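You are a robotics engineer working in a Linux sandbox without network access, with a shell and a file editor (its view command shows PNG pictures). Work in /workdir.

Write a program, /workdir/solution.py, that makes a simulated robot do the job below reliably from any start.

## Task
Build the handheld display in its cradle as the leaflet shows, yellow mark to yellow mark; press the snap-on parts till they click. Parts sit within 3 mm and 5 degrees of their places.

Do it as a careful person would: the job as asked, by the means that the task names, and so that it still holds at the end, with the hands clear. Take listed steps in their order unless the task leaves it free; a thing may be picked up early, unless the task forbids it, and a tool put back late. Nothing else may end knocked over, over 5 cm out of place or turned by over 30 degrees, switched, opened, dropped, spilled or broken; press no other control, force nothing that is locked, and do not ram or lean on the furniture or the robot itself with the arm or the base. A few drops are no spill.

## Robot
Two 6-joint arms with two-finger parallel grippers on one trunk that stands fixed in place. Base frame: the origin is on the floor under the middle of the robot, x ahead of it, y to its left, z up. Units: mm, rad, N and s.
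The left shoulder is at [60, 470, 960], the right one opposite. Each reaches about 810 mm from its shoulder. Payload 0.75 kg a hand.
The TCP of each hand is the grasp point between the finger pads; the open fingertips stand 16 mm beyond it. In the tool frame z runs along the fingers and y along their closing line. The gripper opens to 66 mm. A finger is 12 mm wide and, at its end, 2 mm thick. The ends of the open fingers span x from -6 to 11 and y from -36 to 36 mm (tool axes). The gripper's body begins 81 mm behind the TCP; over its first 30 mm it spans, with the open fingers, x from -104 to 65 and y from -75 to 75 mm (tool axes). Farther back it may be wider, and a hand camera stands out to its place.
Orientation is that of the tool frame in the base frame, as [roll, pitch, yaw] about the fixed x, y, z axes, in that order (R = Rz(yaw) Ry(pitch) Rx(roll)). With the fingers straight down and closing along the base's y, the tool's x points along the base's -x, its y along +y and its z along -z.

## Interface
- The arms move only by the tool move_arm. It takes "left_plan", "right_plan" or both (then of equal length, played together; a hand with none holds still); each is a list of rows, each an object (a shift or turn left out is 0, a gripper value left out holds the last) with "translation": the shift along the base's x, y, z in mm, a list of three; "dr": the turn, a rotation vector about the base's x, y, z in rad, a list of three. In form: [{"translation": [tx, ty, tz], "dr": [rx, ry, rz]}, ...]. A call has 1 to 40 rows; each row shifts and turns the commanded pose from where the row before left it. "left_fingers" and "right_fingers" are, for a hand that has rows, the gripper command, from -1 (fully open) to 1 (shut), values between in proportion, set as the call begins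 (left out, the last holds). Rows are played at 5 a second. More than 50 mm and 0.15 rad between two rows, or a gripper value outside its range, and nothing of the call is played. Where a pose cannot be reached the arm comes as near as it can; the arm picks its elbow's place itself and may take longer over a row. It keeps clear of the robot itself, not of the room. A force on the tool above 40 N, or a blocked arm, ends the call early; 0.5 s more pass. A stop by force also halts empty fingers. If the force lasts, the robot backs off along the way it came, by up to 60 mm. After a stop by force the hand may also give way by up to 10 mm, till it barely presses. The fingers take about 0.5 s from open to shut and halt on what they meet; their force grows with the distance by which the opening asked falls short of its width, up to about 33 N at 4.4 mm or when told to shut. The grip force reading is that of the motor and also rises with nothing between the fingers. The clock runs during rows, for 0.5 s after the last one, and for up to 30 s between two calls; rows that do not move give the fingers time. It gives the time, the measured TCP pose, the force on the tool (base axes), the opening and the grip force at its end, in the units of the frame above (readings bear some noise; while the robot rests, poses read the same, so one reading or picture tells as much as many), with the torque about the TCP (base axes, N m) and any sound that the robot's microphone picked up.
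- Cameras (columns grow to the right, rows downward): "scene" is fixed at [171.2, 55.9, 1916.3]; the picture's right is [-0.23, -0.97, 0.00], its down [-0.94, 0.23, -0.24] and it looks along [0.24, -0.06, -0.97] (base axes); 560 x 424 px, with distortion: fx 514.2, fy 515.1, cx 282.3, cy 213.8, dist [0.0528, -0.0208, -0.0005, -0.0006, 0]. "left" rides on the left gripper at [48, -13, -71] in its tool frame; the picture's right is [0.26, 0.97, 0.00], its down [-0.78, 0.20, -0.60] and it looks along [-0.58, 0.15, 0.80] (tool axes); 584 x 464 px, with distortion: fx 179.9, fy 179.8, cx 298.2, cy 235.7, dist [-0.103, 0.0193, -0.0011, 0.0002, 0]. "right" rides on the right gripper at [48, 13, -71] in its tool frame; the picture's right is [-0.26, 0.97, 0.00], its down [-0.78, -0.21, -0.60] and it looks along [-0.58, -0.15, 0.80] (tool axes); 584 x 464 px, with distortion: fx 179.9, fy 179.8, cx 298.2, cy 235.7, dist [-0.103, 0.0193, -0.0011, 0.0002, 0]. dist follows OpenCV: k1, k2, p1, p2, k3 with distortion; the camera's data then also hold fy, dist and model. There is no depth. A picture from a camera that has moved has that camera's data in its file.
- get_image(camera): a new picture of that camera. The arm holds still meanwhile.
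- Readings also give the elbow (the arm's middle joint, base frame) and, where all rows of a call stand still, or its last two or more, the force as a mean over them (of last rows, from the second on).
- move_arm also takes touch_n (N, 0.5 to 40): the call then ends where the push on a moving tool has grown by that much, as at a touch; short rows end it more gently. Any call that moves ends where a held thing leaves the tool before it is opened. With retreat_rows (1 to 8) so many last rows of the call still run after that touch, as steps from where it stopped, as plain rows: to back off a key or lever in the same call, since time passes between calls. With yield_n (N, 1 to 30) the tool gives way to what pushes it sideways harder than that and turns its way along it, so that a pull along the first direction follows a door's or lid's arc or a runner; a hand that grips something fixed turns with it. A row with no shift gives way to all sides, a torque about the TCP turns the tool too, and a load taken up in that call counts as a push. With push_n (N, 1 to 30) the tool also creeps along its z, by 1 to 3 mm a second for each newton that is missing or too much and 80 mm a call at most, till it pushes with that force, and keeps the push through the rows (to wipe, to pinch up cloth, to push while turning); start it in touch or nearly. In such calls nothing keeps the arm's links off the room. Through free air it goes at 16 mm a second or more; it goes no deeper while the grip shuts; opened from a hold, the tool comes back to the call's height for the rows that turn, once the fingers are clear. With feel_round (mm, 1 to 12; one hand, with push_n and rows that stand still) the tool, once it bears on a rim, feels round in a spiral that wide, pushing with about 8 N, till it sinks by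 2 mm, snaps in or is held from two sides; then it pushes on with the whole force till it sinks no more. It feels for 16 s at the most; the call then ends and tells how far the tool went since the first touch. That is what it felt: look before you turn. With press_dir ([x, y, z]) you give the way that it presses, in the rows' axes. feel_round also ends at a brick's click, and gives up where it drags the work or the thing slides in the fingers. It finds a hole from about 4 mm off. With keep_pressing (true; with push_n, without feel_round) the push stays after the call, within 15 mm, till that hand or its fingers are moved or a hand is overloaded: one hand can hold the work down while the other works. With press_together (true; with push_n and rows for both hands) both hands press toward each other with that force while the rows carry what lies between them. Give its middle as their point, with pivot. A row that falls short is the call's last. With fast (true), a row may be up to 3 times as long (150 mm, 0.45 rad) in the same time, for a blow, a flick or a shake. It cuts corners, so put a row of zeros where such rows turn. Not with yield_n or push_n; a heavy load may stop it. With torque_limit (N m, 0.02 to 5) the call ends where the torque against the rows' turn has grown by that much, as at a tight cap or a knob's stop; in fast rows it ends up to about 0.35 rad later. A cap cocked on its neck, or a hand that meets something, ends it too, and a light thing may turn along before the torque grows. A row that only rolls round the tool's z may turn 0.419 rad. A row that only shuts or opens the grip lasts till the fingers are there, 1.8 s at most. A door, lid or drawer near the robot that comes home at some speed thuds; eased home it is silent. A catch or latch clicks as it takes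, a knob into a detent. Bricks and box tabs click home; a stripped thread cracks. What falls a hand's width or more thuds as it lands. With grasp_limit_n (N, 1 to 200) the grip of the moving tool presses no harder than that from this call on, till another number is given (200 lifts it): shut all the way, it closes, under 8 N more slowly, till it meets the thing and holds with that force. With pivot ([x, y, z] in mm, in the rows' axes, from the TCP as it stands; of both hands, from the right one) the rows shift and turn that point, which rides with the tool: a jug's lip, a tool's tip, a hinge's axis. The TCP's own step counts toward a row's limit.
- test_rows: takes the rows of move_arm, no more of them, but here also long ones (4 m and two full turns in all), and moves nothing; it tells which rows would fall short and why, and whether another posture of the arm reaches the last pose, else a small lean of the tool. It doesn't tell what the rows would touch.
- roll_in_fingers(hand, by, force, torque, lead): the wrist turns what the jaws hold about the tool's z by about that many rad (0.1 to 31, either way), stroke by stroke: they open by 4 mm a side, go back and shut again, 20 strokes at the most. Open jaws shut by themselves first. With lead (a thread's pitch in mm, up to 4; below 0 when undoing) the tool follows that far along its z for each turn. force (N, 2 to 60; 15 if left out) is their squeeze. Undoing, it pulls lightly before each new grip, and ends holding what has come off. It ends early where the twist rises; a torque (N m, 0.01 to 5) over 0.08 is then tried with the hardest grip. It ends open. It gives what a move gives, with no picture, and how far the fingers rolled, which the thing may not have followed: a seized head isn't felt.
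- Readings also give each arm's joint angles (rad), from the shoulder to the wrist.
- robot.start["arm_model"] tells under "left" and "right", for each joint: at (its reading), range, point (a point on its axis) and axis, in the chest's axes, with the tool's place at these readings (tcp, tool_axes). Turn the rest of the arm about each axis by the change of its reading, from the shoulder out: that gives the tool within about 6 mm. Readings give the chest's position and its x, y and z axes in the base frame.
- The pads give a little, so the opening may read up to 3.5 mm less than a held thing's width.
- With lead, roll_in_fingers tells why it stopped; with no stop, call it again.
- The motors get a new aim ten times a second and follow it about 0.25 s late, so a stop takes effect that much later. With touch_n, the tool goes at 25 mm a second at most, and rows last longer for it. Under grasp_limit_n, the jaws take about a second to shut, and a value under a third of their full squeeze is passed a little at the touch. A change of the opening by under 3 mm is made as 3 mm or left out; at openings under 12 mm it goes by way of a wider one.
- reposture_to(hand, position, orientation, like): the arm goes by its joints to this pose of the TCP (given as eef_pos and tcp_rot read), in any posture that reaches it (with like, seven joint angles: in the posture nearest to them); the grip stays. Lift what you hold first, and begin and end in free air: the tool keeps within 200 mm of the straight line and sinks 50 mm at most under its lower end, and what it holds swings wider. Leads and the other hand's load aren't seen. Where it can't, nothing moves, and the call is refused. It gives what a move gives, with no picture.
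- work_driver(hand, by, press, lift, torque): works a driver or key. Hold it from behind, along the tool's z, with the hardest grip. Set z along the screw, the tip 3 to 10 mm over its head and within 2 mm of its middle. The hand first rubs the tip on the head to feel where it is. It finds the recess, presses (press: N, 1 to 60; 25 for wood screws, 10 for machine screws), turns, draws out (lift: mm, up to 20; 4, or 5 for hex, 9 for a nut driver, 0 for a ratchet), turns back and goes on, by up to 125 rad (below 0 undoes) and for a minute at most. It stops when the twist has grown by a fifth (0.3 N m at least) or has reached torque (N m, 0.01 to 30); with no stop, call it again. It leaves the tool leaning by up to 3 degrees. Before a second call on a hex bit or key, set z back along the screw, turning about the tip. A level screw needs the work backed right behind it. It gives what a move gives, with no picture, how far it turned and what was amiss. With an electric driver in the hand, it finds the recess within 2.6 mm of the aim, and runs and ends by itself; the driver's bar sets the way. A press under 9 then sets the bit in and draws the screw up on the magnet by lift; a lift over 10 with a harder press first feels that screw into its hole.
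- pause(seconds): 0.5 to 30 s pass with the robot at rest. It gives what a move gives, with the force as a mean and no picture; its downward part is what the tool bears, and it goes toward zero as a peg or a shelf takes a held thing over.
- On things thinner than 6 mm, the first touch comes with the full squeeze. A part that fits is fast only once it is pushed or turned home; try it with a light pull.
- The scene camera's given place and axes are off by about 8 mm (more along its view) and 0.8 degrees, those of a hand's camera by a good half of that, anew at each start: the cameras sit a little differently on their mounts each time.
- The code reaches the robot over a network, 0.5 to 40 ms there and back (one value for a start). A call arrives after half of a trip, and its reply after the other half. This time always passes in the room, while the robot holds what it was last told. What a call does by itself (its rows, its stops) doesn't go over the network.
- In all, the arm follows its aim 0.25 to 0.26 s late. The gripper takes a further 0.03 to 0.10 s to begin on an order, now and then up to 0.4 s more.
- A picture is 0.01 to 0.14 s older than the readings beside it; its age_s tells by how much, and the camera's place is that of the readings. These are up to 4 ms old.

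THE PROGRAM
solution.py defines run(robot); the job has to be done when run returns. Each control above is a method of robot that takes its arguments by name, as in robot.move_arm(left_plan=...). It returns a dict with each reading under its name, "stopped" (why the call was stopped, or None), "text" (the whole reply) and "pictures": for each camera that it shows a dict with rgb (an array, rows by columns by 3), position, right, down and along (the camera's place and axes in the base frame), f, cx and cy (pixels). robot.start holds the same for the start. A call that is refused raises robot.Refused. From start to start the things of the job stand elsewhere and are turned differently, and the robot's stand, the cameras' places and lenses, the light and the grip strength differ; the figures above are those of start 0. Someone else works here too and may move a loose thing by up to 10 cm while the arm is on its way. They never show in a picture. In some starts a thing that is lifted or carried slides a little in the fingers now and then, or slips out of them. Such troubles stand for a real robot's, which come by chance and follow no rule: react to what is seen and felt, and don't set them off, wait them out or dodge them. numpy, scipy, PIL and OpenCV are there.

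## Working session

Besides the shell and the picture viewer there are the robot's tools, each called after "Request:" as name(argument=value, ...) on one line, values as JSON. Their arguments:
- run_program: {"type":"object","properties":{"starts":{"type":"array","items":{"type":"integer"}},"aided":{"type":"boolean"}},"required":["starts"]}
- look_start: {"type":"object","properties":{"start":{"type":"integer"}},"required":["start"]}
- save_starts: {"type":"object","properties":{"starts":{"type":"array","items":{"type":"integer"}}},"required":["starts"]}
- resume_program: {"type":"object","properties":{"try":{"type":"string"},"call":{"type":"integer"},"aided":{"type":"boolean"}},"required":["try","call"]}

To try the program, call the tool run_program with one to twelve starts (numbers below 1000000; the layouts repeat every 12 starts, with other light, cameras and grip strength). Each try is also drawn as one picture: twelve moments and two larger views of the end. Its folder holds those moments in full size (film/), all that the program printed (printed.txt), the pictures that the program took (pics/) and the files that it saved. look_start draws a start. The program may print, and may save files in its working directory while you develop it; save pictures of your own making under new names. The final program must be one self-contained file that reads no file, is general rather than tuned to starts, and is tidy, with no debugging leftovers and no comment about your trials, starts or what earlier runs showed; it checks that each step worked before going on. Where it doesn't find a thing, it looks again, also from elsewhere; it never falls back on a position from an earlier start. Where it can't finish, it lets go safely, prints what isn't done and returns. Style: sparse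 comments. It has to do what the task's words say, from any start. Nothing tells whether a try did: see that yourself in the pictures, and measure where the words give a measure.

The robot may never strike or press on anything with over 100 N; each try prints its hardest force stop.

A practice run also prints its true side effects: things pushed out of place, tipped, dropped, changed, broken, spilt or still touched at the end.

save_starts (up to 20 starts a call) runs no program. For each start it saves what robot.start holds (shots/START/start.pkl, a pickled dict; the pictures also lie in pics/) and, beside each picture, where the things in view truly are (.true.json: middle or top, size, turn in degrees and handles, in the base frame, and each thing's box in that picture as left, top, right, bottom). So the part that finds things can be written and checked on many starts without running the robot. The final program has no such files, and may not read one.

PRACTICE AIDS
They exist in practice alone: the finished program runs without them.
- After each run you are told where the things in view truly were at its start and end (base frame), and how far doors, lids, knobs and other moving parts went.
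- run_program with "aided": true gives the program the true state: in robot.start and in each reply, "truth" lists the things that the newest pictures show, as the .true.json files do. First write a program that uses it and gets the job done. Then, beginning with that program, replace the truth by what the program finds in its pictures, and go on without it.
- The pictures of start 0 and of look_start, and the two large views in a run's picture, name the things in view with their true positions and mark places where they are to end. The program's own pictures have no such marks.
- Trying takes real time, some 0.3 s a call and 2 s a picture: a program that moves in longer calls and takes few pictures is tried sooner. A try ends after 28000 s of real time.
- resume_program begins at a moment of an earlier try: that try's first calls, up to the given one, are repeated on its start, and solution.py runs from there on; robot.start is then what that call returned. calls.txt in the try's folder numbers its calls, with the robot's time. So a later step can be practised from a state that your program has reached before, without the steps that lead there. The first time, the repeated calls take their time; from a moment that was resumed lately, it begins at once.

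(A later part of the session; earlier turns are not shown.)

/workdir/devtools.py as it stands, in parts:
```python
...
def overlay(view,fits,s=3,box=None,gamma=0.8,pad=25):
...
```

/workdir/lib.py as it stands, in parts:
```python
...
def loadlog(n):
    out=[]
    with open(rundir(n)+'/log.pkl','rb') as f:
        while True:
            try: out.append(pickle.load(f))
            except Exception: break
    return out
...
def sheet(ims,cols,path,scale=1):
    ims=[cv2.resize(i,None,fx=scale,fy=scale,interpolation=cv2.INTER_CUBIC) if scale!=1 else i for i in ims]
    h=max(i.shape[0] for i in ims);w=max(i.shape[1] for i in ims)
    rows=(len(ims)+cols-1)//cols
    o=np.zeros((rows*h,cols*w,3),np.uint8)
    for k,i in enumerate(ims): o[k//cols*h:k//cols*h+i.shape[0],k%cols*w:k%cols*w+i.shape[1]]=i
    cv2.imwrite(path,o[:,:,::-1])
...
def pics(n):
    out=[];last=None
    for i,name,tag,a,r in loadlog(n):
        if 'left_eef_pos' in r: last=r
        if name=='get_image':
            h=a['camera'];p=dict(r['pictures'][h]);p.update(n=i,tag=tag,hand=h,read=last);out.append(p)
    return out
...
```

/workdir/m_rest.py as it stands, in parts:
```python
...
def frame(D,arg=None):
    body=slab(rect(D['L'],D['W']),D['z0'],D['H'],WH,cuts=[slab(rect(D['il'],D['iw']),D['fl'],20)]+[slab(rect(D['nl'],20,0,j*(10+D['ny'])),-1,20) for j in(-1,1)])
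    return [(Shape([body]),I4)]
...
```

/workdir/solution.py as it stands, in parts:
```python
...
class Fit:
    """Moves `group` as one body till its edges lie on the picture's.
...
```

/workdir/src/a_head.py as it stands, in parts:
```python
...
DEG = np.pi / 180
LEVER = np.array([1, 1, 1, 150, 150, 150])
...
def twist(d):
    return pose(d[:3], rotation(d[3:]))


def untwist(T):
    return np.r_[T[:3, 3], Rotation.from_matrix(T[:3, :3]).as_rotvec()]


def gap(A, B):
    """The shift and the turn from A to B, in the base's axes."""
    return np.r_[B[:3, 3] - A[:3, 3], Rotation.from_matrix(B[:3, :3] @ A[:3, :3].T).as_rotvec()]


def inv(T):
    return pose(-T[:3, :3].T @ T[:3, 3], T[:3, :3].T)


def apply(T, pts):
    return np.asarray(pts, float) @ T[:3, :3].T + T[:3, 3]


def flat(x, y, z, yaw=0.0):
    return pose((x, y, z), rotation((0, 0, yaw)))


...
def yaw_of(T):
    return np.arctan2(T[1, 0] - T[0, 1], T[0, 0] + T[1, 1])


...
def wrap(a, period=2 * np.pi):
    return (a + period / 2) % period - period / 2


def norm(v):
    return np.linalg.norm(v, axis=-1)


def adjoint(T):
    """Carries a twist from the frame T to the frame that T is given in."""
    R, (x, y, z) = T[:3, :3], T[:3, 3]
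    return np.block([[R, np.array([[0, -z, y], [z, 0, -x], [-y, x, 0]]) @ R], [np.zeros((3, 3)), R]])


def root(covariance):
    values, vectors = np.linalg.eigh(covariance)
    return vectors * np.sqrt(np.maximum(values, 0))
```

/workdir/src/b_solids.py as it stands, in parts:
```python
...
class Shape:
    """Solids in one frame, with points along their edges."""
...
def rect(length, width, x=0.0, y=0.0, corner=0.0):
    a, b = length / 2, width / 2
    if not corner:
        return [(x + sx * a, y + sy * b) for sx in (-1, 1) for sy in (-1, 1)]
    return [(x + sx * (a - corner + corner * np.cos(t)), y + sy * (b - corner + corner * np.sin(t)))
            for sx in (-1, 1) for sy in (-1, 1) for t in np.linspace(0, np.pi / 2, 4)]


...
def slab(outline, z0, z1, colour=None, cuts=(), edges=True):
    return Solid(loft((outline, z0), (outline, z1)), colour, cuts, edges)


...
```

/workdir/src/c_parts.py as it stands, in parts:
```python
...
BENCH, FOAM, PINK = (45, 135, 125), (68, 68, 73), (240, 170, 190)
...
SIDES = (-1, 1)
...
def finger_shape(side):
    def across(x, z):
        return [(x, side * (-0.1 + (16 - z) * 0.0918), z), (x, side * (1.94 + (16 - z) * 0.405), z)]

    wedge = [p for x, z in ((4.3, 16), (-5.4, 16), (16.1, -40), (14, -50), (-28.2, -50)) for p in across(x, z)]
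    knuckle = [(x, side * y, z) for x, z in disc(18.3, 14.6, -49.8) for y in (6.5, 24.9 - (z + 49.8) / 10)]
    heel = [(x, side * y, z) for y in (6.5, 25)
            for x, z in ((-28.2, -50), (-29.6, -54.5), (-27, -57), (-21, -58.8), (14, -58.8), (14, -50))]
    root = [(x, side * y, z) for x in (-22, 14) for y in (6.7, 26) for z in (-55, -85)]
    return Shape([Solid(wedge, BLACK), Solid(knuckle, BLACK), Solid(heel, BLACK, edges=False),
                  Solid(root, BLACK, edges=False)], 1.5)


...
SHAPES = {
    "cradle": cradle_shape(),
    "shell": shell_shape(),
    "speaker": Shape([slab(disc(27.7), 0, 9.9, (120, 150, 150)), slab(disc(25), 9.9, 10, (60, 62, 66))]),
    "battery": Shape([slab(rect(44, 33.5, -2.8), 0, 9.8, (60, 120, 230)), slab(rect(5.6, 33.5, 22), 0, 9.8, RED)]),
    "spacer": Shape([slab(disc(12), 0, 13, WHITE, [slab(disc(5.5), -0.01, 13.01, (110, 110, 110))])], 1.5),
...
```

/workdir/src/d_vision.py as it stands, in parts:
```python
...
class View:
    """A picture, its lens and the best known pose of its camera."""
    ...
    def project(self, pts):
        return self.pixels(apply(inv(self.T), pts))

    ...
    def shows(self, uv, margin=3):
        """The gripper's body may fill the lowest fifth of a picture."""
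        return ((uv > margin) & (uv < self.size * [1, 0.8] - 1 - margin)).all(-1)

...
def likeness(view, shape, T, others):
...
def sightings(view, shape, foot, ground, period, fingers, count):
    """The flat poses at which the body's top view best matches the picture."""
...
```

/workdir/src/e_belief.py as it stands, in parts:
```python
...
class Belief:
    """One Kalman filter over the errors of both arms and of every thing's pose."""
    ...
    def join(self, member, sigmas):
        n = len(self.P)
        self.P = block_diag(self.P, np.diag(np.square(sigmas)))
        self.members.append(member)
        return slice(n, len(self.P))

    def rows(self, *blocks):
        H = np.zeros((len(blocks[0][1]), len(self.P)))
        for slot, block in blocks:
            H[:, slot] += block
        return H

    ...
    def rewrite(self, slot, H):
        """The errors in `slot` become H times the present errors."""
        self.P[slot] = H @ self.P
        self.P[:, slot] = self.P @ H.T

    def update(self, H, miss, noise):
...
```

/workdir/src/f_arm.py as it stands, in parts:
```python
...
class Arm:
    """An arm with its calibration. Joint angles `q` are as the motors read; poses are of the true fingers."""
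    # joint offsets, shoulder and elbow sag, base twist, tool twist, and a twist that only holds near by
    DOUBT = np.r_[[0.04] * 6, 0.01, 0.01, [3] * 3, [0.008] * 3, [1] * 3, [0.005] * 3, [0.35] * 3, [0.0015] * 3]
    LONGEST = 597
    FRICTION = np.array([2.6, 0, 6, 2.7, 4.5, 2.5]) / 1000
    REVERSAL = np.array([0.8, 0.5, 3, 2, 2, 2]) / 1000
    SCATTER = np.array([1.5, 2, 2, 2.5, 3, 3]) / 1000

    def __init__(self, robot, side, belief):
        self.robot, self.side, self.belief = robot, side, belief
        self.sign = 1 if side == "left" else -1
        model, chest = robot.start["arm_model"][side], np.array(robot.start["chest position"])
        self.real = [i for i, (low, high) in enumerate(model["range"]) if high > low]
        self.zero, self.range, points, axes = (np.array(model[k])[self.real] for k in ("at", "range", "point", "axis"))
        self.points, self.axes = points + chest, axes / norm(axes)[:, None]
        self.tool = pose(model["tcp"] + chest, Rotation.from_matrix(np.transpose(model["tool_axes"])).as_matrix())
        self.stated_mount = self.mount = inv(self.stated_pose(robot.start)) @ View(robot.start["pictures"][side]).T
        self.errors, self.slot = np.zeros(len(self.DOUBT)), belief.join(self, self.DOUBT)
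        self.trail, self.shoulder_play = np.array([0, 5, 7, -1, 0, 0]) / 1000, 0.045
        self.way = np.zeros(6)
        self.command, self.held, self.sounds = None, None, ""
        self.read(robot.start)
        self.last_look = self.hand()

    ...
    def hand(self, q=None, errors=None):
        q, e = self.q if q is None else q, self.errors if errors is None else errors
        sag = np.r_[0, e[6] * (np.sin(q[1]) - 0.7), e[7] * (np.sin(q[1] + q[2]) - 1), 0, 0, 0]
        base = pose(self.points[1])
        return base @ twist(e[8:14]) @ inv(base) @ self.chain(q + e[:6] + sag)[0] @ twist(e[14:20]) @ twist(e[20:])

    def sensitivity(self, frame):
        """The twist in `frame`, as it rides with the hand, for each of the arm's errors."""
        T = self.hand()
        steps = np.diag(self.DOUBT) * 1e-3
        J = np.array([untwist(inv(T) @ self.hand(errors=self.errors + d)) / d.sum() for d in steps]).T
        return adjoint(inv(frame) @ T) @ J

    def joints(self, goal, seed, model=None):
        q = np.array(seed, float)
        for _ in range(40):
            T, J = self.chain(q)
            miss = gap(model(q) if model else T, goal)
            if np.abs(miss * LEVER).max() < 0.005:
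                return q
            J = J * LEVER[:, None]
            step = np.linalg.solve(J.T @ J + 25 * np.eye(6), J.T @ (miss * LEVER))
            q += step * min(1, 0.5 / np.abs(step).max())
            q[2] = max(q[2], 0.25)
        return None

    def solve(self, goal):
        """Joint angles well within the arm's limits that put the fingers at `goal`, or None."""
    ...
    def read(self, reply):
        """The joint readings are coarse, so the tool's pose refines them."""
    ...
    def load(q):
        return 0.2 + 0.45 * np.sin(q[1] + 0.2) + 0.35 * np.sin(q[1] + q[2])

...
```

```bash
cd /workdir && python3 - <<'EOF'
p='/workdir/src/f_arm.py';s=open(p).read()
s=s.replace('''    # joint offsets, shoulder and elbow sag, base twist, tool twist, and a twist that only holds near by
    DOUBT = np.r_[[0.04] * 6, 0.01, 0.01, [3] * 3, [0.008] * 3, [1] * 3, [0.005] * 3, [0.35] * 3, [0.0015] * 3]
''','''    # joint offsets, shoulder and elbow sag, twists of base and tool, a twist that only holds near by, the camera's mount
    DOUBT = np.r_[[0.04] * 6, 0.01, 0.01, [3] * 3, [0.008] * 3, [1] * 3, [0.005] * 3, [0.35] * 3, [0.002] * 3,
                  5, 5, 8, [0.012] * 3]
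    LOCAL, MOUNT = slice(20, 26), slice(26, 32)
''')
s=s.replace("self.stated_mount = self.mount = inv(","self.mount = inv(")
s=s.replace('''@ twist(e[14:20]) @ twist(e[20:])
''','''@ twist(e[14:20]) @ twist(e[20:26])

    def camera(self, errors=None):
        e = self.errors if errors is None else errors
        return self.hand(errors=e) @ self.mount @ twist(e[self.MOUNT])
''')
i=s.index('    def sensitivity');j=s.index('    def joints')
s=s[:i]+'''    def sensitivity(self, frame, in_hand):
        """How each of the arm's errors makes a body at `frame` seem twisted to the camera."""
        T = self.camera()
        steps = np.diag(self.DOUBT) * 1e-3
        J = np.array([untwist(inv(T) @ self.camera(self.errors + d)) / d.sum() for d in steps]).T
        if in_hand:
            J[:, :self.MOUNT.start] = 0
        return -adjoint(inv(frame) @ T) @ J

    def look(self):
        keep = 0.9 * np.exp(-norm(gap(self.last_look, self.hand()) * LEVER) / 150)
        slot = slice(self.slot.start + self.LOCAL.start, self.slot.start + self.LOCAL.stop)
        self.belief.rewrite(slot, self.belief.rows((slot, keep * np.eye(6))))
        self.belief.loosen(slot, np.sqrt(1 - keep ** 2) * self.DOUBT[self.LOCAL])
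        self.errors[self.LOCAL] *= keep
        self.last_look = self.hand()
        view = View(self.robot.get_image(camera=self.side)["pictures"][self.side])
        view.T, view.fingers = self.camera(), self.fingers()
        return view

'''+s[j:]
open(p,'w').write(s.rstrip('\n')+'\n\n\n')
p='/workdir/src/c_parts.py';s=open(p).read().rstrip('\n')+'\n'
s+='''

def rest(pedestal=None, height=0):
    """What lies right under a part that waits on a foam holder."""
    solids = [slab(rect(190, 120) if pedestal else rect(60, 60), -height - 5, -height, FOAM, edges=False)]
    if pedestal:
        solids.append(slab(rect(*pedestal), -height, 4 if height < 12 else 0, PINK))
    return [(Shape([*solids, slab(rect(1, 1), -height - 3, -height - 2, FOAM)]), np.eye(4))]


# for each part: the height of its foot while it waits, what it waits on, and the turn after which it looks alike
WAITING = {
    "cradle": (740, [], 2 * np.pi), "shell": (740, [], 2 * np.pi), "cover": (740, [], 2 * np.pi),
    "battery": (740, [], 2 * np.pi), "speaker": (740, [], 0),
    "board": (757, rest((120, 34), 12), 2 * np.pi), "frame": (757, rest((56, 34), 12), np.pi),
    "light guide": (757, rest((46, 28), 12), np.pi), "diffuser": (757, rest((46, 28), 12), np.pi),
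    "screen": (757, rest((46, 28), 12), 2 * np.pi), "bezel": (753, rest((60, 38), 8), np.pi),
    **{kind: (746, rest(), 0) for kind in ("spacer", "red cap", "yellow cap", "green cap", "knob")}}


'''
open(p,'w').write(s)
EOF
cat > src/g_scene.py <<'EOF'
# ---------------------------------------------------------------- the things and how they are seen

class Thing:
    """A body whose pose `T` is given in the base frame, or in the tool frame while a hand holds it."""

    def __init__(self, belief, kind, T):
        self.kind, self.shape, self.T = kind, SHAPES[kind], T
        self.ground, self.period = WAITING[kind][1:]
        self.holder, self.parent, self.score = None, None, 0.0
        self.slot = belief.join(self, [2, 2, 0.4, 0.003, 0.003, 0.03 if self.period else 1e-4])

    def correct(self, change):
        self.T = self.T @ twist(change)

    def pose(self):
        return self.holder.hand() @ self.T if self.holder else self.T

    def rests_on(self, other):
        return self is other or self.parent is not None and self.parent.rests_on(other)


class Scene:
    def __init__(self, robot):
        self.belief, self.things = Belief(), []
        self.arms = [Arm(robot, side, self.belief) for side in ("left", "right")]

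    def add(self, kind, T):
        self.things.append(Thing(self.belief, kind, T))
        return self.things[-1]

    def bodies(self, without=None):
        return [(t.shape, t.pose()) for t in self.things if t is not without]

    def loosen(self, thing, sigmas):
        """The thing may have shifted, and with it all that rests on it."""
        G = self.belief.rows(*((t.slot, adjoint(inv(t.pose()) @ thing.pose()).T)
                               for t in self.things if t.rests_on(thing))).T * sigmas
        self.belief.P += G @ G.T

    def reset(self, thing, T, sigmas, parent=None, holder=None):
        """Gives the thing a new pose, known to `sigmas` relative to its parent."""
        thing.T, thing.parent, thing.holder = T, parent, holder
        tie = (parent.slot, adjoint(inv(T) @ parent.T)) if parent else (thing.slot, np.zeros((6, 6)))
        self.belief.rewrite(thing.slot, self.belief.rows(tie))
        self.belief.loosen(thing.slot, sigmas)

    @staticmethod
    def evidence(fit, view):
        """The twist that a fit reports, and its covariance with what the models leave out."""
        doubt = np.linalg.inv(fit.info + np.diag([1 / 60 ** 2] * 3 + [1.0] * 3))
        sight = apply(inv(fit.frame), view.T[:3, 3])
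        blur = 0.1 / (norm(fit.edges.uv.std(0)) + 1)
        floor = np.diag(np.square([0.1 + 0.0008 * norm(sight)] * 3 + [0.004 + blur] * 2 + [0.002]))
        floor[:3, :3] += np.outer(sight, sight) * (0.002 + blur) ** 2
        return doubt @ fit.pull, doubt + floor

    def measure(self, arm, view, thing, slack=np.zeros(6), least=0.4):
        """Refines the belief with the thing's edges in `view`. If they disagree, it has moved by up to `slack`."""
        frame, view.T = thing.pose(), arm.camera()
        H = self.belief.rows((thing.slot, np.eye(6)), (arm.slot, arm.sensitivity(frame, thing.holder is arm)))
        known = H @ self.belief.P @ H.T
        others = [*self.bodies(thing), *arm.fingers(), *((s, frame @ T) for s, T in thing.ground)]
        fit = Fit(view, [(thing.shape, frame)], frame, known + np.diag(np.square(slack) + FUZZ ** 2), others)
        thing.score, thing.fit = fit.score, fit
        if fit.count < 12 or fit.score < least:
            return False
        miss, noise = self.evidence(fit, view)
        thing.surprise = miss @ np.linalg.solve(known + noise, miss)
        if thing.surprise > 18:
            self.loosen(thing, slack)
        self.belief.update(H, miss, noise)
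        return True

    def fit_fingers(self, arm, view):
        """Finds the camera's place on the gripper from the fingers in its picture."""
        hand, fingers = arm.hand(), arm.fingers()
        H = self.belief.rows((arm.slot, arm.sensitivity(hand, True)))
        known, view.T = H @ self.belief.P @ H.T, arm.camera()
        seeds = [np.zeros(6)]
        if np.trace(known) > 9:
            seeds += [side * np.r_[d, 0, 0, 0] for d in root(known[:3, :3]).T * 1.3 for side in SIDES]
        fits = [Fit(view, [(s, hand @ twist(d) @ inv(hand) @ T) for s, T in fingers], hand @ twist(d),
                    known + np.diag(FUZZ ** 2), self.bodies()) for d in seeds]
        fit, seed = max(zip(fits, seeds), key=lambda pair: pair[0].score)
        arm.fit = fit
        if fit.score > 0.4:
            miss, noise = self.evidence(fit, view)
            self.belief.update(H, miss + seed, noise)
        return fit.score > 0.4

    def candidates(self, arm, view, kind, foot=None, count=3):
        """Places where `view` shows a part of this kind, each with a mark for how surely."""
        (usual, ground, period), shape, found = WAITING[kind], SHAPES[kind], []
        foot, ground = (usual, ground) if foot is None else (foot, [])
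        for T in sightings(view, shape, foot, ground, period, view.fingers, count):
            S = arm.sensitivity(T, False)
            doubt = S @ self.belief.P[arm.slot, arm.slot] @ S.T + np.diag(np.square([50, 50, 1, 0.005, 0.005, 1]))
            near = np.array([2, 2, np.inf, np.inf, np.inf, 0.05 if period else 1e-3])
            doubt = np.linalg.inv(np.linalg.inv(doubt) + np.diag(near ** -2))
            fit = Fit(view, [(shape, T)], T, doubt, [*view.fingers, *((s, T @ U) for s, U in ground)])
            if fit.score > 0.3:
                others = [*view.fingers, *((s, fit.frame @ U) for s, U in ground)]
                whole = view.shows(view.project(apply(fit.frame, shape.corners))).mean()
                mark = fit.score * likeness(view, shape, fit.frame, others) * whole * fit.count / (fit.count + 4)
                found.append((mark, flat(*fit.frame[:2, 3], foot, yaw_of(fit.frame)), view))
        return found


FUZZ = np.array([0.3, 0.3, 0.5, 0.005, 0.005, 0.004])


EOF
cat > replay.py <<'EOF'
from devtools import *
import time
class Fake:
    def __init__(s,d):
        s.L=loadlog(d);s.start=s.L[0][4];s.P=pics(d)
    def get_image(s,camera): return {'pictures':{camera:s.cur}}
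    def goto(s,arm,p): s.cur=p;arm.read(p['read']);return arm.look()
EOF
cat > t10.py <<'EOF'
from replay import *
import sys
G=load(*'abcdefg');globals().update(G)
np.set_printoptions(precision=2,suppress=True,linewidth=220)
cv2.setNumThreads(1)
ims=[]
for d in sorted(glob.glob('runs/014*')):
    R=Fake(d);S=Scene(R)
    for arm in S.arms:
        P=[p for p in R.P if p['hand']==arm.side]
        for k in (0,3,4,10):
            t=time.time();v=R.goto(arm,P[k]);ok=S.fit_fingers(arm,v)
            sd=np.sqrt(np.diag(S.belief.P[arm.slot,arm.slot]))[26:]
            print(d[-3:],arm.side,k,ok,'%.2f'%arm.fit.score,arm.errors[26:]*[1,1,1,1e3,1e3,1e3],sd*[1,1,1,1e3,1e3,1e3],'%.1fs'%(time.time()-t))
            if k in (0,10): ims.append(overlay(v,[arm.fit],1,(0,100,584,400)))
sheet(ims,4,'tmp/a.png',0.8)
EOF
python3 t10.py
```

```text
108 left 0 True 0.64 [-0.55  3.88  8.07  4.44  3.3  -1.61] [0.52 0.47 0.28 5.21 5.21 3.51] 0.4s
108 left 3 True 0.54 [-0.5   3.86  8.09  4.4   3.08 -1.35] [0.38 0.33 0.2  3.82 4.   2.6 ] 0.1s
108 left 4 True 0.62 [-0.51  3.88  8.09  4.8   3.27 -1.14] [0.32 0.27 0.16 3.16 3.33 2.11] 0.1s
108 left 10 True 0.55 [-0.39  4.    8.01  7.58  2.21 -0.98] [0.25 0.23 0.15 2.72 2.69 1.93] 0.0s
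108 right 0 True 0.73 [  4.09   4.95 -10.03  -1.62   6.27   2.82] [0.53 0.45 0.33 4.99 5.35 3.52] 0.3s
108 right 3 True 0.71 [  3.98   4.96 -10.05  -1.57   6.92   2.83] [0.4  0.34 0.23 3.7  3.93 2.58] 0.1s
108 right 4 True 0.67 [  3.9    4.97 -10.05  -1.35   7.56   2.8 ] [0.34 0.29 0.19 3.11 3.3  2.11] 0.1s
108 right 10 True 0.67 [  3.8    5.06 -10.23   0.43   8.17   2.52] [0.28 0.26 0.17 2.75 2.78 1.95] 0.0s
109 left 0 True 0.63 [-6.81  2.97  1.63  5.03 -4.13  1.91] [0.54 0.46 0.32 5.01 5.48 3.5 ] 0.3s
109 left 3 True 0.56 [-6.81  2.95  1.6   4.73 -4.24  1.67] [0.4  0.34 0.23 3.78 4.16 2.55] 0.0s
109 left 4 True 0.65 [-6.83  2.97  1.58  4.88 -4.16  1.59] [0.34 0.28 0.19 3.12 3.53 2.07] 0.0s
109 left 10 True 0.67 [-6.84  3.03  1.4   6.53 -4.    1.67] [0.27 0.24 0.16 2.71 2.82 1.89] 0.0s
109 right 0 True 0.69 [-0.27  1.89  5.57 -2.49 -0.71 -2.6 ] [0.56 0.44 0.31 4.89 5.55 3.37] 0.3s
109 right 3 True 0.59 [-0.36  1.96  5.49 -2.23 -0.12 -3.03] [0.4  0.32 0.22 3.67 4.19 2.46] 0.0s
109 right 4 True 0.67 [-0.33  1.94  5.55 -2.21 -0.34 -2.88] [0.33 0.26 0.18 3.03 3.44 2.03] 0.0s
109 right 10 True 0.68 [-0.49  2.03  5.31 -0.36  0.99 -3.02] [0.25 0.23 0.15 2.65 2.74 1.84] 0.0s
110 left 0 True 0.65 [ 0.47  5.14  0.66  5.42  3.77 -6.69] [0.54 0.47 0.32 5.11 5.35 3.51] 0.3s
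110 left 3 True 0.59 [ 0.46  5.1   0.77  5.4   4.03 -6.86] [0.41 0.35 0.23 3.87 4.07 2.58] 0.0s
110 left 4 True 0.65 [ 0.44  5.12  0.79  5.72  4.33 -6.89] [0.34 0.28 0.19 3.18 3.43 2.1 ] 0.1s
110 left 10 True 0.61 [ 0.55  5.2   0.66  7.41  3.54 -7.07] [0.27 0.25 0.16 2.78 2.76 1.92] 0.0s
110 right 0 True 0.76 [-0.51  2.27  6.02 -0.66 -3.74  0.86] [0.52 0.44 0.29 4.75 5.17 3.28] 0.3s
110 right 3 True 0.72 [-0.52  2.28  6.02 -0.54 -3.73  0.86] [0.37 0.31 0.2  3.5  3.8  2.39] 0.0s
110 right 4 True 0.74 [-0.51  2.29  6.02 -0.48 -3.88  0.83] [0.3  0.26 0.17 2.92 3.11 1.97] 0.0s
110 right 10 True 0.59 [-0.51  2.33  5.9   0.96 -4.68  0.68] [0.24 0.22 0.15 2.59 2.6  1.8 ] 0.0s
111 left 0 True 0.65 [-3.53  3.63  5.7  -1.24 -4.9  -4.53] [0.51 0.45 0.29 4.99 5.22 3.42] 0.3s
111 left 3 True 0.61 [-3.52  3.62  5.67 -1.56 -5.3  -5.15] [0.37 0.32 0.21 3.67 3.9  2.49] 0.1s
111 left 4 True 0.68 [-3.51  3.62  5.66 -1.7  -5.49 -5.33] [0.31 0.26 0.17 3.04 3.23 2.03] 0.1s
111 left 10 True 0.63 [-3.48  3.69  5.52  0.11 -5.84 -5.31] [0.24 0.22 0.15 2.64 2.64 1.85] 0.1s
111 right 0 True 0.72 [ 3.79  1.65 -2.31 -9.24  4.47 -0.9 ] [0.54 0.45 0.33 4.89 5.32 3.41] 0.2s
111 right 3 True 0.64 [ 3.78  1.58 -2.32 -9.91  4.34 -0.97] [0.41 0.34 0.24 3.68 4.11 2.5 ] 0.1s
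111 right 4 True 0.69 [  3.77   1.55  -2.29 -10.1    4.49  -0.89] [0.34 0.28 0.2  3.06 3.43 2.07] 0.0s
111 right 10 True 0.65 [ 3.64  1.6  -2.4  -8.35  5.52 -1.23] [0.27 0.24 0.17 2.7  2.81 1.89] 0.0s
```

View /workdir/tmp/a.png

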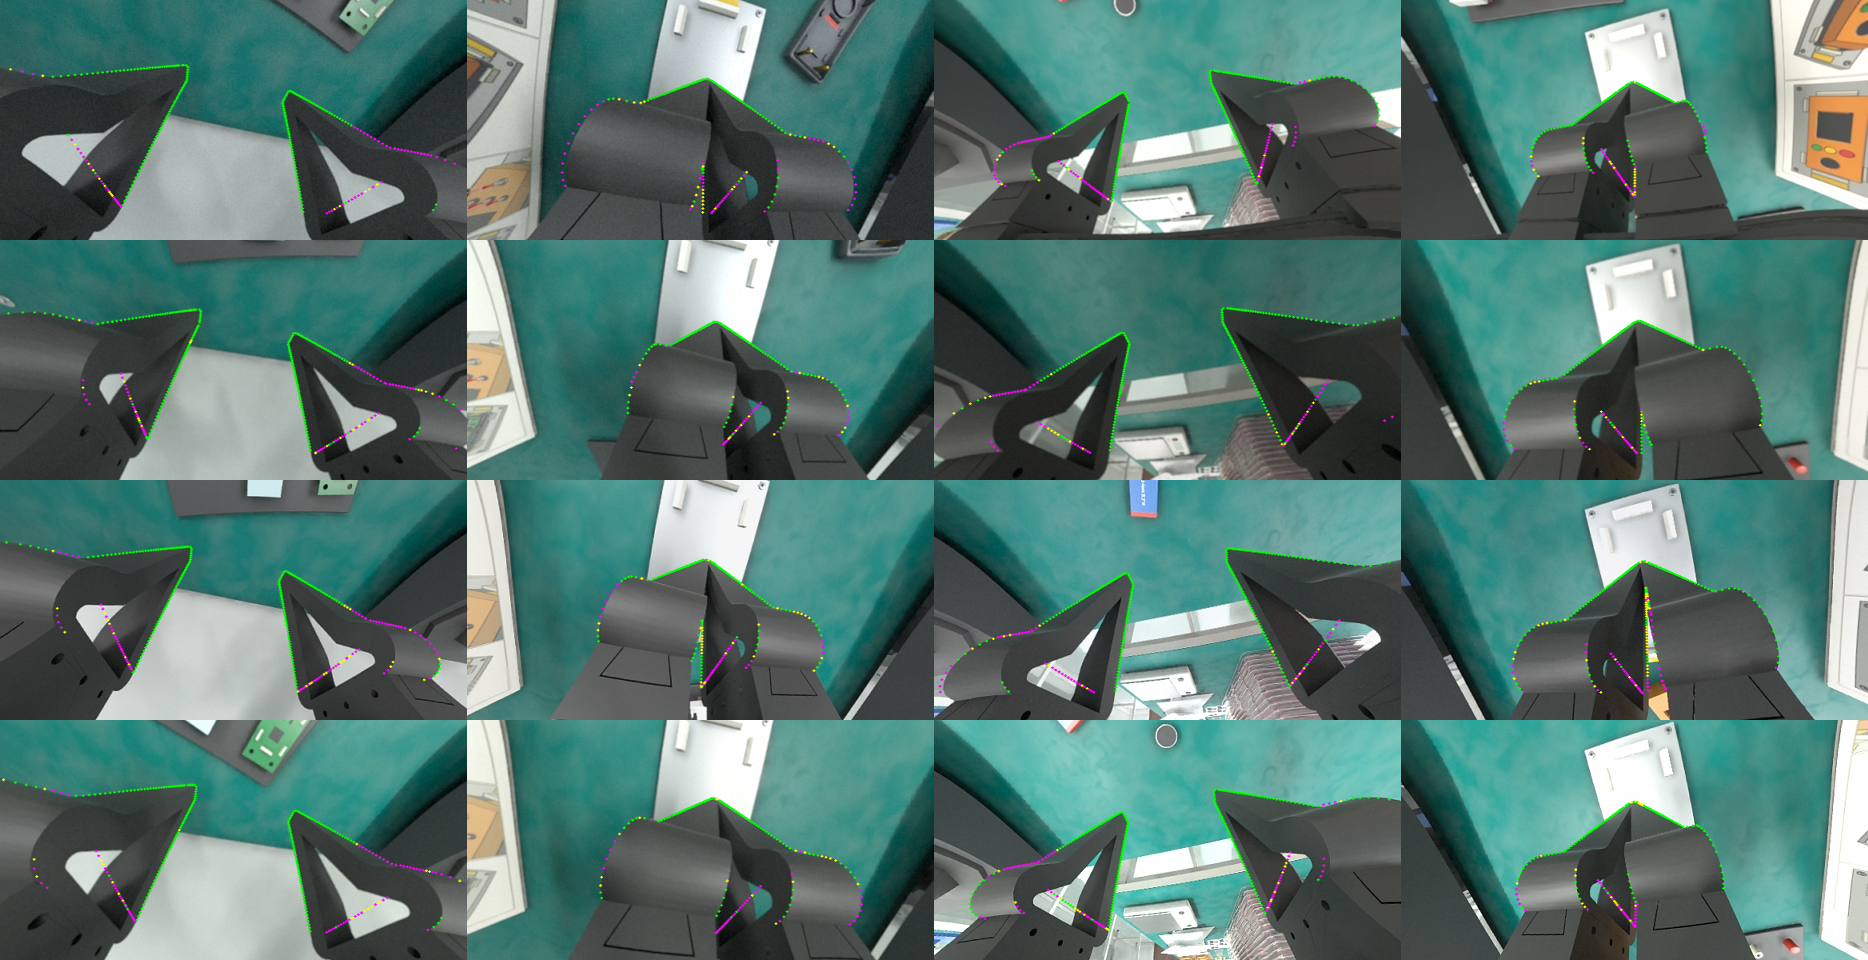

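```bash
cd /workdir && python3 - <<'EOF'
p='/workdir/src/c_parts.py';s=open(p).read()
s=s.replace("heel = [(x, side * y, z) for y in (6.5, 25)\n            for x, z in ((-28.2, -50), (-29.6, -54.5), (-27, -57), (-21, -58.8), (14, -58.8), (14, -50))]",
"heel = [(x, side * y, z) for y in (5.5, 25)\n            for x, z in ((-27.5, -47), (-29.6, -54.5), (-27, -57), (-21, -58.8), (15, -58.8), (15, -47))]")
open(p,'w').write(s)
p='/workdir/src/f_arm.py';s=open(p).read()
s=s.replace("[0.008] * 3, [1] * 3, [0.005] * 3,","[0.008] * 3, [2] * 3, [0.008] * 3,")
open(p,'w').write(s)
EOF
cat > t11.py <<'EOF'
from replay import *
import sys
G=load(*'abcdefg');globals().update(G)
np.set_printoptions(precision=2,suppress=True,linewidth=220)
cv2.setNumThreads(1)
LAY=pickle.load(open('tmp/layouts.pkl','rb'))
NAME={'shell':'back shell','speaker':'round speaker','spacer':'white spacer','board':'circuit board','screen':'black screen','frame':'backlight frame','bezel':'steel bezel','cover':'front cover','red cap':'red key cap','yellow cap':'yellow key cap','green cap':'green key cap','knob':'black wheel cap'}
def truth(lay,kind): return [t for t in LAY[lay].values() if t['name']==NAME.get(kind,kind)]
def calibrate(R,S,verbose=True):
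    cradle=None
    for arm in S.arms:
        P=[p for p in R.P if p['hand']==arm.side]
        for k in (0,3): S.fit_fingers(arm,R.goto(arm,P[k]))
        v=R.goto(arm,P[4]);c=S.candidates(arm,v,'cradle')
        mark,T,_=max(c,key=lambda x:x[0])
        if verbose: print(arm.side,'cradle',[round(x[0],2) for x in c],T[:3,3],yaw_of(T)/DEG)
        if cradle is None: cradle=S.add('cradle',T);S.loosen(cradle,np.array([30,30,0,0,0,.1]))
        H=S.belief.rows((cradle.slot,np.eye(6)),(arm.slot,arm.sensitivity(cradle.T,False)))
        k=[0,1,5];S.belief.update(H[k],untwist(inv(cradle.T)@T)[k],np.diag([5,5,.05])**2)
        for n,k in enumerate((4,5,6,7,8,3,9)):
            v=R.goto(arm,P[k]);ok=S.measure(arm,v,cradle)
            if n<2: S.belief.loosen(arm.slot,np.r_[0.15*arm.DOUBT[:20],np.zeros(12)])
            if verbose: print('  ',k,ok,'%.2f'%cradle.score,cradle.fit.count,'%.1f'%cradle.surprise,S.evidence(cradle.fit,v)[0]*[1,1,1,1e3,1e3,1e3])
        e=arm.errors
        if verbose: print('  off',e[:8]/DEG,'base',e[8:11],e[11:14]/DEG,'tool',e[14:17],e[17:20]/DEG,'mount',e[26:29],e[29:]/DEG,'cradle',cradle.T[:3,3],yaw_of(cradle.T)/DEG)
    return cradle
if __name__=='__main__':
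  for d in sorted(glob.glob('runs/014*')):
    R=Fake(d);S=Scene(R);lay=int(d[-3:])%12;print(d)
    calibrate(R,S)
    if len(sys.argv)>1:
      C={}
      for arm in S.arms:
        for p in [p for p in R.P if p['hand']==arm.side][:4]:
            v=R.goto(arm,p);t=time.time()
            for kind in WAITING:
                if kind=='cradle': continue
                for m,T,_ in S.candidates(arm,v,kind,count=6 if kind=='spacer' else 3):
                    tr=truth(lay,kind);dist=[norm(T[:2,3]-t['centre'][:2]) for t in tr]
                    if tr and min(dist)<10:
                        t_=tr[int(np.argmin(dist))];per=WAITING[kind][2]
                        C.setdefault(kind,([],[]))[0].append('%.2f(%.0f,%.0f)'%(m,min(dist),wrap(yaw_of(T)-t_['yaw']*DEG,per)/DEG if per else 0))
                    else: C.setdefault(kind,([],[]))[1].append((round(m,2),int(T[0,3]),int(T[1,3])))
      print('time/view',time.time()-t)
      for k,(a,b) in C.items(): print('  %-11s'%k,' '.join(a),'| false',sorted(b)[::-1][:3])
EOF
python3 t11.py d
```

```text
runs/014_start108
left cradle [np.float64(0.47)] [498.75  -2.49 740.  ] -90.02012433379815
   4 True 0.56 631 0.9 [ 0.07  0.02 -5.18 -7.4  37.97 -0.29]
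   5 True 0.61 572 1.3 [ 0.01  3.12 -0.6   9.18  9.97  2.38]
   6 True 0.64 535 0.7 [ 1.61 -2.44 -0.43 -1.84 -1.5   2.19]
   7 True 0.61 573 1.3 [ 0.18 -0.32  0.28  7.01 -2.73  5.39]
   8 True 0.61 605 0.6 [-0.51 -0.04  0.15 -2.52 -0.42 -3.71]
   3 True 0.68 299 2.0 [-0.95  0.91  0.23 49.9  -6.61 -0.55]
   9 True 0.58 644 0.6 [ 0.04  0.14 -0.09 -2.25 -2.35 -2.44]
  off [-0.49  0.03  0.17  1.69 -1.02 -1.36  0.01  0.03] base [0.01 0.05 0.56] [-0.15  0.02  0.02] tool [3.3  0.19 0.24] [0.12 0.19 0.05] mount [-0.46  3.94  8.06] [ 0.32  0.15 -0.07] cradle [501.91 -11.72 739.99] -90.10500546109081
right cradle [np.float64(0.5)] [499.69 -15.68 740.  ] -91.01308992897889
   4 True 0.61 573 0.9 [ -0.03   0.    -3.52  19.28 -19.32  -5.22]
   5 True 0.62 591 2.4 [ -0.05   3.25  -0.01   8.52 -21.17   1.32]
   6 True 0.62 468 1.4 [-3.07 -2.76 -0.08  5.05 -4.39  0.93]
   7 True 0.64 601 0.6 [ 0.17  0.38  0.78  3.23 -0.29 -5.4 ]
   8 True 0.60 594 0.8 [ 0.56  0.67 -0.24 -3.29  1.94  0.18]
   3 True 0.67 437 0.8 [ 0.7   0.4   0.82  5.75  1.51 -0.69]
   9 True 0.63 585 0.4 [ 0.07  0.19  0.04 -5.85  1.53  0.65]
  off [-0.97 -0.19  0.41  2.45  0.08 -2.08 -0.03  0.07] base [ 0.14 -1.03  0.54] [ 0.05 -0.07 -0.04] tool [3.11 0.35 0.28] [-0.01  0.06 -0.08] mount [  3.97   4.97 -10.08] [-0.07  0.4   0.16] cradle [500.31 -11.9  739.98] -90.33215643034951
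time/view 11.669740438461304
  battery     0.22(2,-1) 0.07(2,-1) 0.19(0,-1) 0.11(1,-1) | false [(np.float64(0.01), 366, -110), (np.float64(0.0), 367, -107), (np.float64(0.0), 345, 391)]
  light guide 0.63(1,-1) 0.84(3,-1) 0.76(4,-0) | false [(np.float64(0.77), 416, 273), (np.float64(0.76), 415, 274), (np.float64(0.71), 417, 271)]
  diffuser    0.88(2,-1) 0.88(3,-1) 0.83(5,-1) | false [(np.float64(0.62), 436, 363), (np.float64(0.56), 437, 361), (np.float64(0.52), 435, 364)]
  screen       | false [(np.float64(0.4), 405, 183), (np.float64(0.21), 456, 275), (np.float64(0.2), 455, 268)]
  bezel       0.38(2,-1) 0.72(2,-0) 0.77(4,-0) | false [(np.float64(0.48), 308, 198), (np.float64(0.46), 409, 268), (np.float64(0.34), 414, 279)]
  green cap    | false [(np.float64(0.38), 684, -348), (np.float64(0.09), 353, 290), (np.float64(0.08), 359, 325)]
  board       0.24(1,-1) | false []
  frame       0.59(3,-1) | false [(np.float64(0.33), 498, 252), (np.float64(0.31), 498, 244), (np.float64(0.29), 447, -662)]
  spacer      0.75(5,0) 0.65(3,0) 0.72(4,0) 0.59(4,0) 0.65(3,0) 0.58(3,0) | false [(np.float64(0.31), 629, -404), (np.float64(0.19), 404, -71), (np.float64(0.18), 334, -689)]
  red cap     0.30(4,0) | false [(np.float64(0.04), 387, -371), (np.float64(0.01), 680, -297), (np.float64(0.01), 481, -301)]
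  yellow cap  0.37(6,0) 0.37(7,0) 0.23(4,0) | false [(np.float64(0.08), 456, -193), (np.float64(0.08), 454, -203), (np.float64(0.07), 458, -185)]
  speaker     0.52(4,0) 0.49(4,0) 0.31(3,0) | false [(np.float64(0.18), 320, -168), (np.float64(0.16), 317, 335), (np.float64(0.16), 315, -179)]
  knob         | false [(np.float64(0.21), 442, -405), (np.float64(0.2), 336, 184), (np.float64(0.16), 613, -283)]
  cover       0.00(4,-1) 0.18(3,-1) 0.24(2,-1) | false []
  shell       0.41(2,-0) | false []
runs/014_start109
left cradle [np.float64(0.44)] [498.16 -11.39 740.  ] -87.76842054809049
   4 True 0.53 682 6.9 [  0.1    0.03  10.67 -62.66 -84.84  -0.76]
   5 True 0.54 533 1.3 [  3.75   1.79   2.52   1.68 -13.07  -0.91]
   6 True 0.64 514 1.6 [-2.17 -1.04 -2.72 -4.56 13.11 10.64]
   7 True 0.62 596 1.2 [ 1.04 -1.41 -0.89  1.79  2.54  2.04]
   8 True 0.56 639 1.4 [-0.14  0.1   0.47 -5.56 -5.8  -4.93]
   3 True 0.64 286 0.9 [-0.34 -0.07  0.64 24.55 -9.73 -1.86]
   9 True 0.55 663 1.1 [-0.32  0.27 -0.11 -4.9  -2.5  -2.75]
  off [ 0.9   0.15  0.2  -6.43  0.2   1.13  0.04  0.09] base [-0.06 -0.16  0.32] [ 0.   -0.05 -0.04] tool [ 3.   -0.08  0.88] [ 0.03  0.01 -0.05] mount [-6.81  2.96  1.54] [ 0.27 -0.26  0.08] cradle [506.83   3.74 739.99] -89.00084077581522
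right cradle [np.float64(0.45)] [498.15 -18.7  740.  ] -92.83954931797538
   4 True 0.56 595 1.1 [  0.79   0.09   7.51   9.69  -4.41 -24.05]
   5 True 0.58 603 1.6 [  0.43   3.12  -0.58   8.79 -14.82  -2.68]
   6 True 0.64 469 1.1 [-2.06 -2.67 -0.54  3.8   0.46 -1.28]
   7 True 0.58 579 0.8 [ 0.79  0.57  0.36  6.26  1.62 -6.01]
   8 True 0.61 575 1.2 [ 0.64  0.03  0.5  -4.2   4.15  4.55]
   3 True 0.63 415 3.5 [ 0.26  2.5   1.4  20.25  3.77 -0.89]
   9 True 0.59 631 0.6 [ 0.14 -0.05 -0.22 -6.27  3.76  1.1 ]
  off [ 0.02 -0.25  0.24  1.26 -0.99 -3.69  0.04  0.22] base [0.26 1.7  0.41] [0.18 0.1  0.  ] tool [3.13 0.18 1.03] [ 0.08 -0.01 -0.14] mount [-0.35  1.97  5.41] [-0.14 -0.02 -0.2 ] cradle [499.46  -4.81 739.99] -89.79347085529369
time/view 11.6667640209198
  light guide 0.74(6,-0) 0.85(5,-0) 0.67(2,0) | false [(np.float64(0.73), 493, 314), (np.float64(0.71), 493, 316), (np.float64(0.67), 494, 310)]
  diffuser    0.86(6,-0) 0.87(4,0) 0.82(2,-0) | false [(np.float64(0.67), 471, 403), (np.float64(0.58), 471, 405), (np.float64(0.53), 471, 401)]
  screen      0.68(7,0) | false [(np.float64(0.18), 532, 328), (np.float64(0.17), 431, 398), (np.float64(0.16), 450, 320)]
  bezel       0.77(6,0) | false [(np.float64(0.49), 433, 206), (np.float64(0.43), 517, -651), (np.float64(0.4), 431, 204)]
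  speaker     0.56(6,0) 0.55(4,0) 0.47(4,0) | false [(np.float64(0.2), 331, -129), (np.float64(0.18), 364, -250), (np.float64(0.16), 432, 167)]
  board       0.28(5,0) 0.34(5,-0) | false []
  frame       0.57(6,-0) 0.70(5,-0) | false [(np.float64(0.28), 497, 307), (np.float64(0.25), 571, 335), (np.float64(0.22), 495, 316)]
  spacer      0.70(5,0) 0.60(6,0) 0.57(5,0) 0.22(9,0) 0.57(6,0) 0.65(5,0) | false [(np.float64(0.2), 411, 281), (np.float64(0.19), 340, -677), (np.float64(0.18), 396, 290)]
  yellow cap  0.36(5,0) | false [(np.float64(0.11), 505, -166), (np.float64(0.11), 503, -184), (np.float64(0.1), 504, -179)]
  green cap   0.52(5,0) | false [(np.float64(0.21), 396, 292), (np.float64(0.2), 431, 301), (np.float64(0.13), 429, 302)]
  red cap     0.44(5,0) | false [(np.float64(0.06), 474, -374), (np.float64(0.02), 679, -259), (np.float64(0.02), 504, -179)]
  knob         | false [(np.float64(0.34), 514, -381), (np.float64(0.27), 471, 191), (np.float64(0.24), 513, -375)]
  battery     0.27(5,0) 0.32(6,0) 0.26(6,0) | false [(np.float64(0.0), 365, -164)]
  cover       0.00(4,0) 0.38(4,0) 0.39(6,1) | false [(np.float64(0.13), 530, -151)]
  shell       0.49(4,0) | false []
runs/014_start110
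left cradle [np.float64(0.48)] [498.43 -10.91 740.  ] -89.55127435169979
   4 True 0.57 634 1.2 [ -0.26  -0.03   4.62 -20.13 -38.42   0.38]
   5 True 0.60 545 1.0 [ 1.96  2.48  0.6   3.46 -2.54  0.51]
   6 True 0.64 544 0.8 [-0.48 -1.41 -1.83 -3.28  7.14  6.21]
   7 True 0.63 578 1.7 [ 0.74 -0.64 -0.36  0.11  0.3   6.47]
   8 True 0.60 609 1.3 [-0.36  0.32  0.08  0.36 -2.09 -5.08]
   3 True 0.69 291 0.8 [-0.21 -0.72  0.32 12.53 -7.93 -2.35]
   9 True 0.57 646 0.5 [-0.25  0.23  0.23 -1.18 -1.14 -1.88]
  off [ 0.41 -0.01  0.46 -2.66  0.12  0.77 -0.03  0.08] base [ 0.02 -0.11  1.05] [-0.05 -0.05 -0.02] tool [ 3.1  -0.18  0.88] [ 0.15  0.11 -0.03] mount [0.52 5.13 0.73] [ 0.33  0.19 -0.4 ] cradle [500.31  -5.06 739.98] -89.73000163285481
right cradle [np.float64(0.53)] [496.95 -18.08 740.  ] -90.60220609988336
   4 True 0.59 599 0.3 [  0.2   -0.06   3.94 -12.19  -7.02  -0.57]
   5 True 0.59 613 1.1 [ 0.51  2.93 -0.03  1.63 -8.1   0.76]
   6 True 0.63 475 1.0 [-2.81 -3.32 -0.84 -3.66  4.89  0.56]
   7 True 0.63 585 1.2 [ 0.67  0.41  0.85 -1.96  0.95 -7.55]
   8 True 0.64 578 0.6 [ 0.39  0.7   0.13 -0.29  2.73  0.12]
   3 True 0.67 418 0.8 [ 0.28  1.36  0.53  2.89  0.86 -0.23]
   9 True 0.60 635 0.4 [ 0.35  0.21 -0.07 -0.86  2.36  0.5 ]
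  off [ 0.16  0.01  0.33  0.78 -1.81 -1.55  0.11  0.18] base [-0.05  0.72  0.82] [-0.04 -0.18  0.01] tool [ 3.14 -0.01  0.82] [-0.08  0.06 -0.05] mount [-0.44  2.36  5.78] [-0.04 -0.28  0.04] cradle [500.87  -5.28 739.97] -89.6269867558758
time/view 12.08853268623352
  light guide 0.85(5,-0) 0.82(4,0) 0.71(2,0) | false [(np.float64(0.73), 492, 325), (np.float64(0.7), 492, 327), (np.float64(0.68), 493, 322)]
  diffuser    0.85(5,0) 0.88(4,-0) 0.86(2,0) | false [(np.float64(0.8), 465, 413), (np.float64(0.78), 465, 415), (np.float64(0.7), 466, 412)]
  screen      0.61(6,0) | false [(np.float64(0.16), 512, -199), (np.float64(0.15), 530, 341), (np.float64(0.14), 514, -191)]
  bezel       0.76(6,-0) | false [(np.float64(0.53), 437, 214), (np.float64(0.46), 435, 212), (np.float64(0.37), 495, 333)]
  spacer      0.78(5,0) 0.27(3,0) 0.74(5,0) 0.66(5,0) 0.56(6,0) 0.59(6,0) | false [(np.float64(0.21), 458, 85), (np.float64(0.21), 414, 290), (np.float64(0.18), 397, 296)]
  speaker     0.56(6,0) 0.36(6,0) | false [(np.float64(0.22), 402, -322), (np.float64(0.22), 375, 339), (np.float64(0.2), 402, -327)]
  board       0.29(5,-0) 0.37(5,-0) | false [(np.float64(0.09), 415, 296)]
  frame       0.61(5,-0) 0.64(4,0) | false [(np.float64(0.29), 495, 320), (np.float64(0.27), 569, 349), (np.float64(0.24), 450, -656)]
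  red cap     0.19(6,0) | false [(np.float64(0.01), 666, -302), (np.float64(0.0), 624, -409), (np.float64(0.0), 522, -290)]
  yellow cap  0.34(5,0) | false [(np.float64(0.06), 489, -202), (np.float64(0.06), 487, -196), (np.float64(0.04), 531, -175)]
  green cap   0.28(7,0) | false [(np.float64(0.19), 429, 308), (np.float64(0.15), 396, 296), (np.float64(0.11), 418, 340)]
  knob         | false [(np.float64(0.31), 476, 200), (np.float64(0.17), 662, -406), (np.float64(0.17), 448, 167)]
  battery     0.32(5,1) 0.27(5,1) 0.23(5,1) | false [(np.float64(0.01), 402, -231), (np.float64(0.01), 399, -239), (np.float64(0.01), 397, -236)]
  shell       0.35(4,1) 0.51(3,1) 0.53(4,1) | false []
  cover       0.00(5,1) 0.24(5,1) 0.18(6,0) | false [(np.float64(0.04), 501, -163)]
runs/014_start111
left cradle [np.float64(0.45)] [500.03  -8.84 740.  ] -87.01723518941996
   4 True 0.57 604 0.8 [ -0.2   -0.05   2.3  -29.06 -23.68   0.4 ]
   5 True 0.56 561 1.5 [-0.22  4.06 -0.46  6.06  9.44  2.06]
   6 True 0.64 536 0.7 [-0.35 -3.07 -0.87 -4.   -2.4   1.68]
   7 True 0.62 573 0.8 [-0.37 -0.31 -0.41  4.25  0.88  4.67]
   8 True 0.58 622 0.8 [-0.49 -0.12 -0.06 -3.87 -0.27 -4.43]
   3 True 0.62 289 1.9 [-0.32  1.    1.56 28.23 -8.54 -0.45]
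   9 True 0.56 648 1.3 [-0.33  0.36 -0.04 -3.43 -2.23 -3.28]
  off [-0.08  0.06  0.13 -1.86  0.03 -1.69 -0.13  0.13] base [-0.1   0.    0.48] [-0.15  0.07  0.  ] tool [3.25 0.25 0.91] [ 0.07 -0.01  0.06] mount [-3.48  3.62  5.66] [-0.08 -0.33 -0.3 ] cradle [504.13  -4.04 739.99] -89.03710779482809
right cradle [np.float64(0.5)] [499.53 -15.37 740.  ] -88.82178714949596
   4 True 0.60 573 0.8 [ 0.5  -0.21  5.11 16.35 21.3   6.86]
   5 True 0.59 617 1.2 [-1.18  3.    0.69  6.65 -2.78  1.88]
   6 True 0.66 441 0.6 [-0.15 -1.57 -1.49 -2.12 -5.82 -3.6 ]
   7 True 0.64 578 0.4 [ 0.17 -0.2  -0.23 -0.93 -2.6  -4.47]
   8 True 0.65 567 0.4 [ 0.62 -0.01  0.33 -0.52  2.21  2.31]
   3 True 0.67 408 0.4 [-0.15 -0.06  0.93 -1.57  3.09 -0.18]
   9 True 0.62 601 0.2 [ 0.27  0.04 -0.02 -1.26  1.17 -0.79]
  off [ 0.39 -0.25  0.13 -0.34 -0.21  1.5   0.03  0.09] base [0.11 0.07 0.24] [0.12 0.09 0.02] tool [2.42 0.29 1.04] [0.03 0.05 0.06] mount [ 3.79  1.59 -2.35] [-0.57  0.25 -0.06] cradle [498.12  -9.72 739.98] -89.77932276414495
time/view 10.44576120376587
  board       0.22(1,0) 0.41(2,0) 0.36(2,0) | false []
  light guide 0.79(2,1) 0.73(5,0) | false [(np.float64(0.71), 500, 332), (np.float64(0.71), 500, 329), (np.float64(0.68), 498, 322)]
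  diffuser    0.88(2,1) 0.89(2,0) 0.85(7,0) | false [(np.float64(0.86), 532, 418), (np.float64(0.63), 531, 413), (np.float64(0.49), 381, 270)]
  screen      0.07(8,-179) 0.45(3,1) 0.31(4,2) | false [(np.float64(0.14), 493, 431), (np.float64(0.14), 492, 428), (np.float64(0.13), 537, 314)]
  bezel       0.61(3,1) | false [(np.float64(0.53), 384, 276), (np.float64(0.43), 385, 275), (np.float64(0.32), 497, 337)]
  spacer      0.60(1,0) 0.62(1,0) 0.63(2,0) 0.56(1,0) 0.68(1,0) 0.60(1,0) | false [(np.float64(0.29), 362, -264), (np.float64(0.19), 381, -245), (np.float64(0.18), 386, -293)]
  red cap     0.25(1,0) | false [(np.float64(0.01), 525, -301), (np.float64(0.01), 483, 270), (np.float64(0.01), 478, -290)]
  green cap    | false [(np.float64(0.33), 665, -342), (np.float64(0.19), 439, 355), (np.float64(0.15), 464, 465)]
  knob         | false [(np.float64(0.25), 490, -439), (np.float64(0.23), 403, 312), (np.float64(0.19), 410, 236)]
  speaker     0.53(1,0) 0.48(1,0) 0.42(1,0) | false [(np.float64(0.23), 338, -308), (np.float64(0.18), 365, -311), (np.float64(0.18), 357, 246)]
  frame       0.52(1,1) 0.65(0,1) 0.56(2,1) | false [(np.float64(0.3), 496, 319), (np.float64(0.26), 453, -659), (np.float64(0.23), 575, 303)]
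  yellow cap  0.20(1,0) | false [(np.float64(0.08), 502, -191), (np.float64(0.08), 498, -207), (np.float64(0.07), 501, -196)]
  battery     0.07(1,1) 0.06(1,1) 0.19(1,0) | false [(np.float64(0.0), 373, -222)]
  shell       0.41(1,1) 0.54(2,0) | false []
  cover       0.14(1,0) 0.27(1,0) | false []
```

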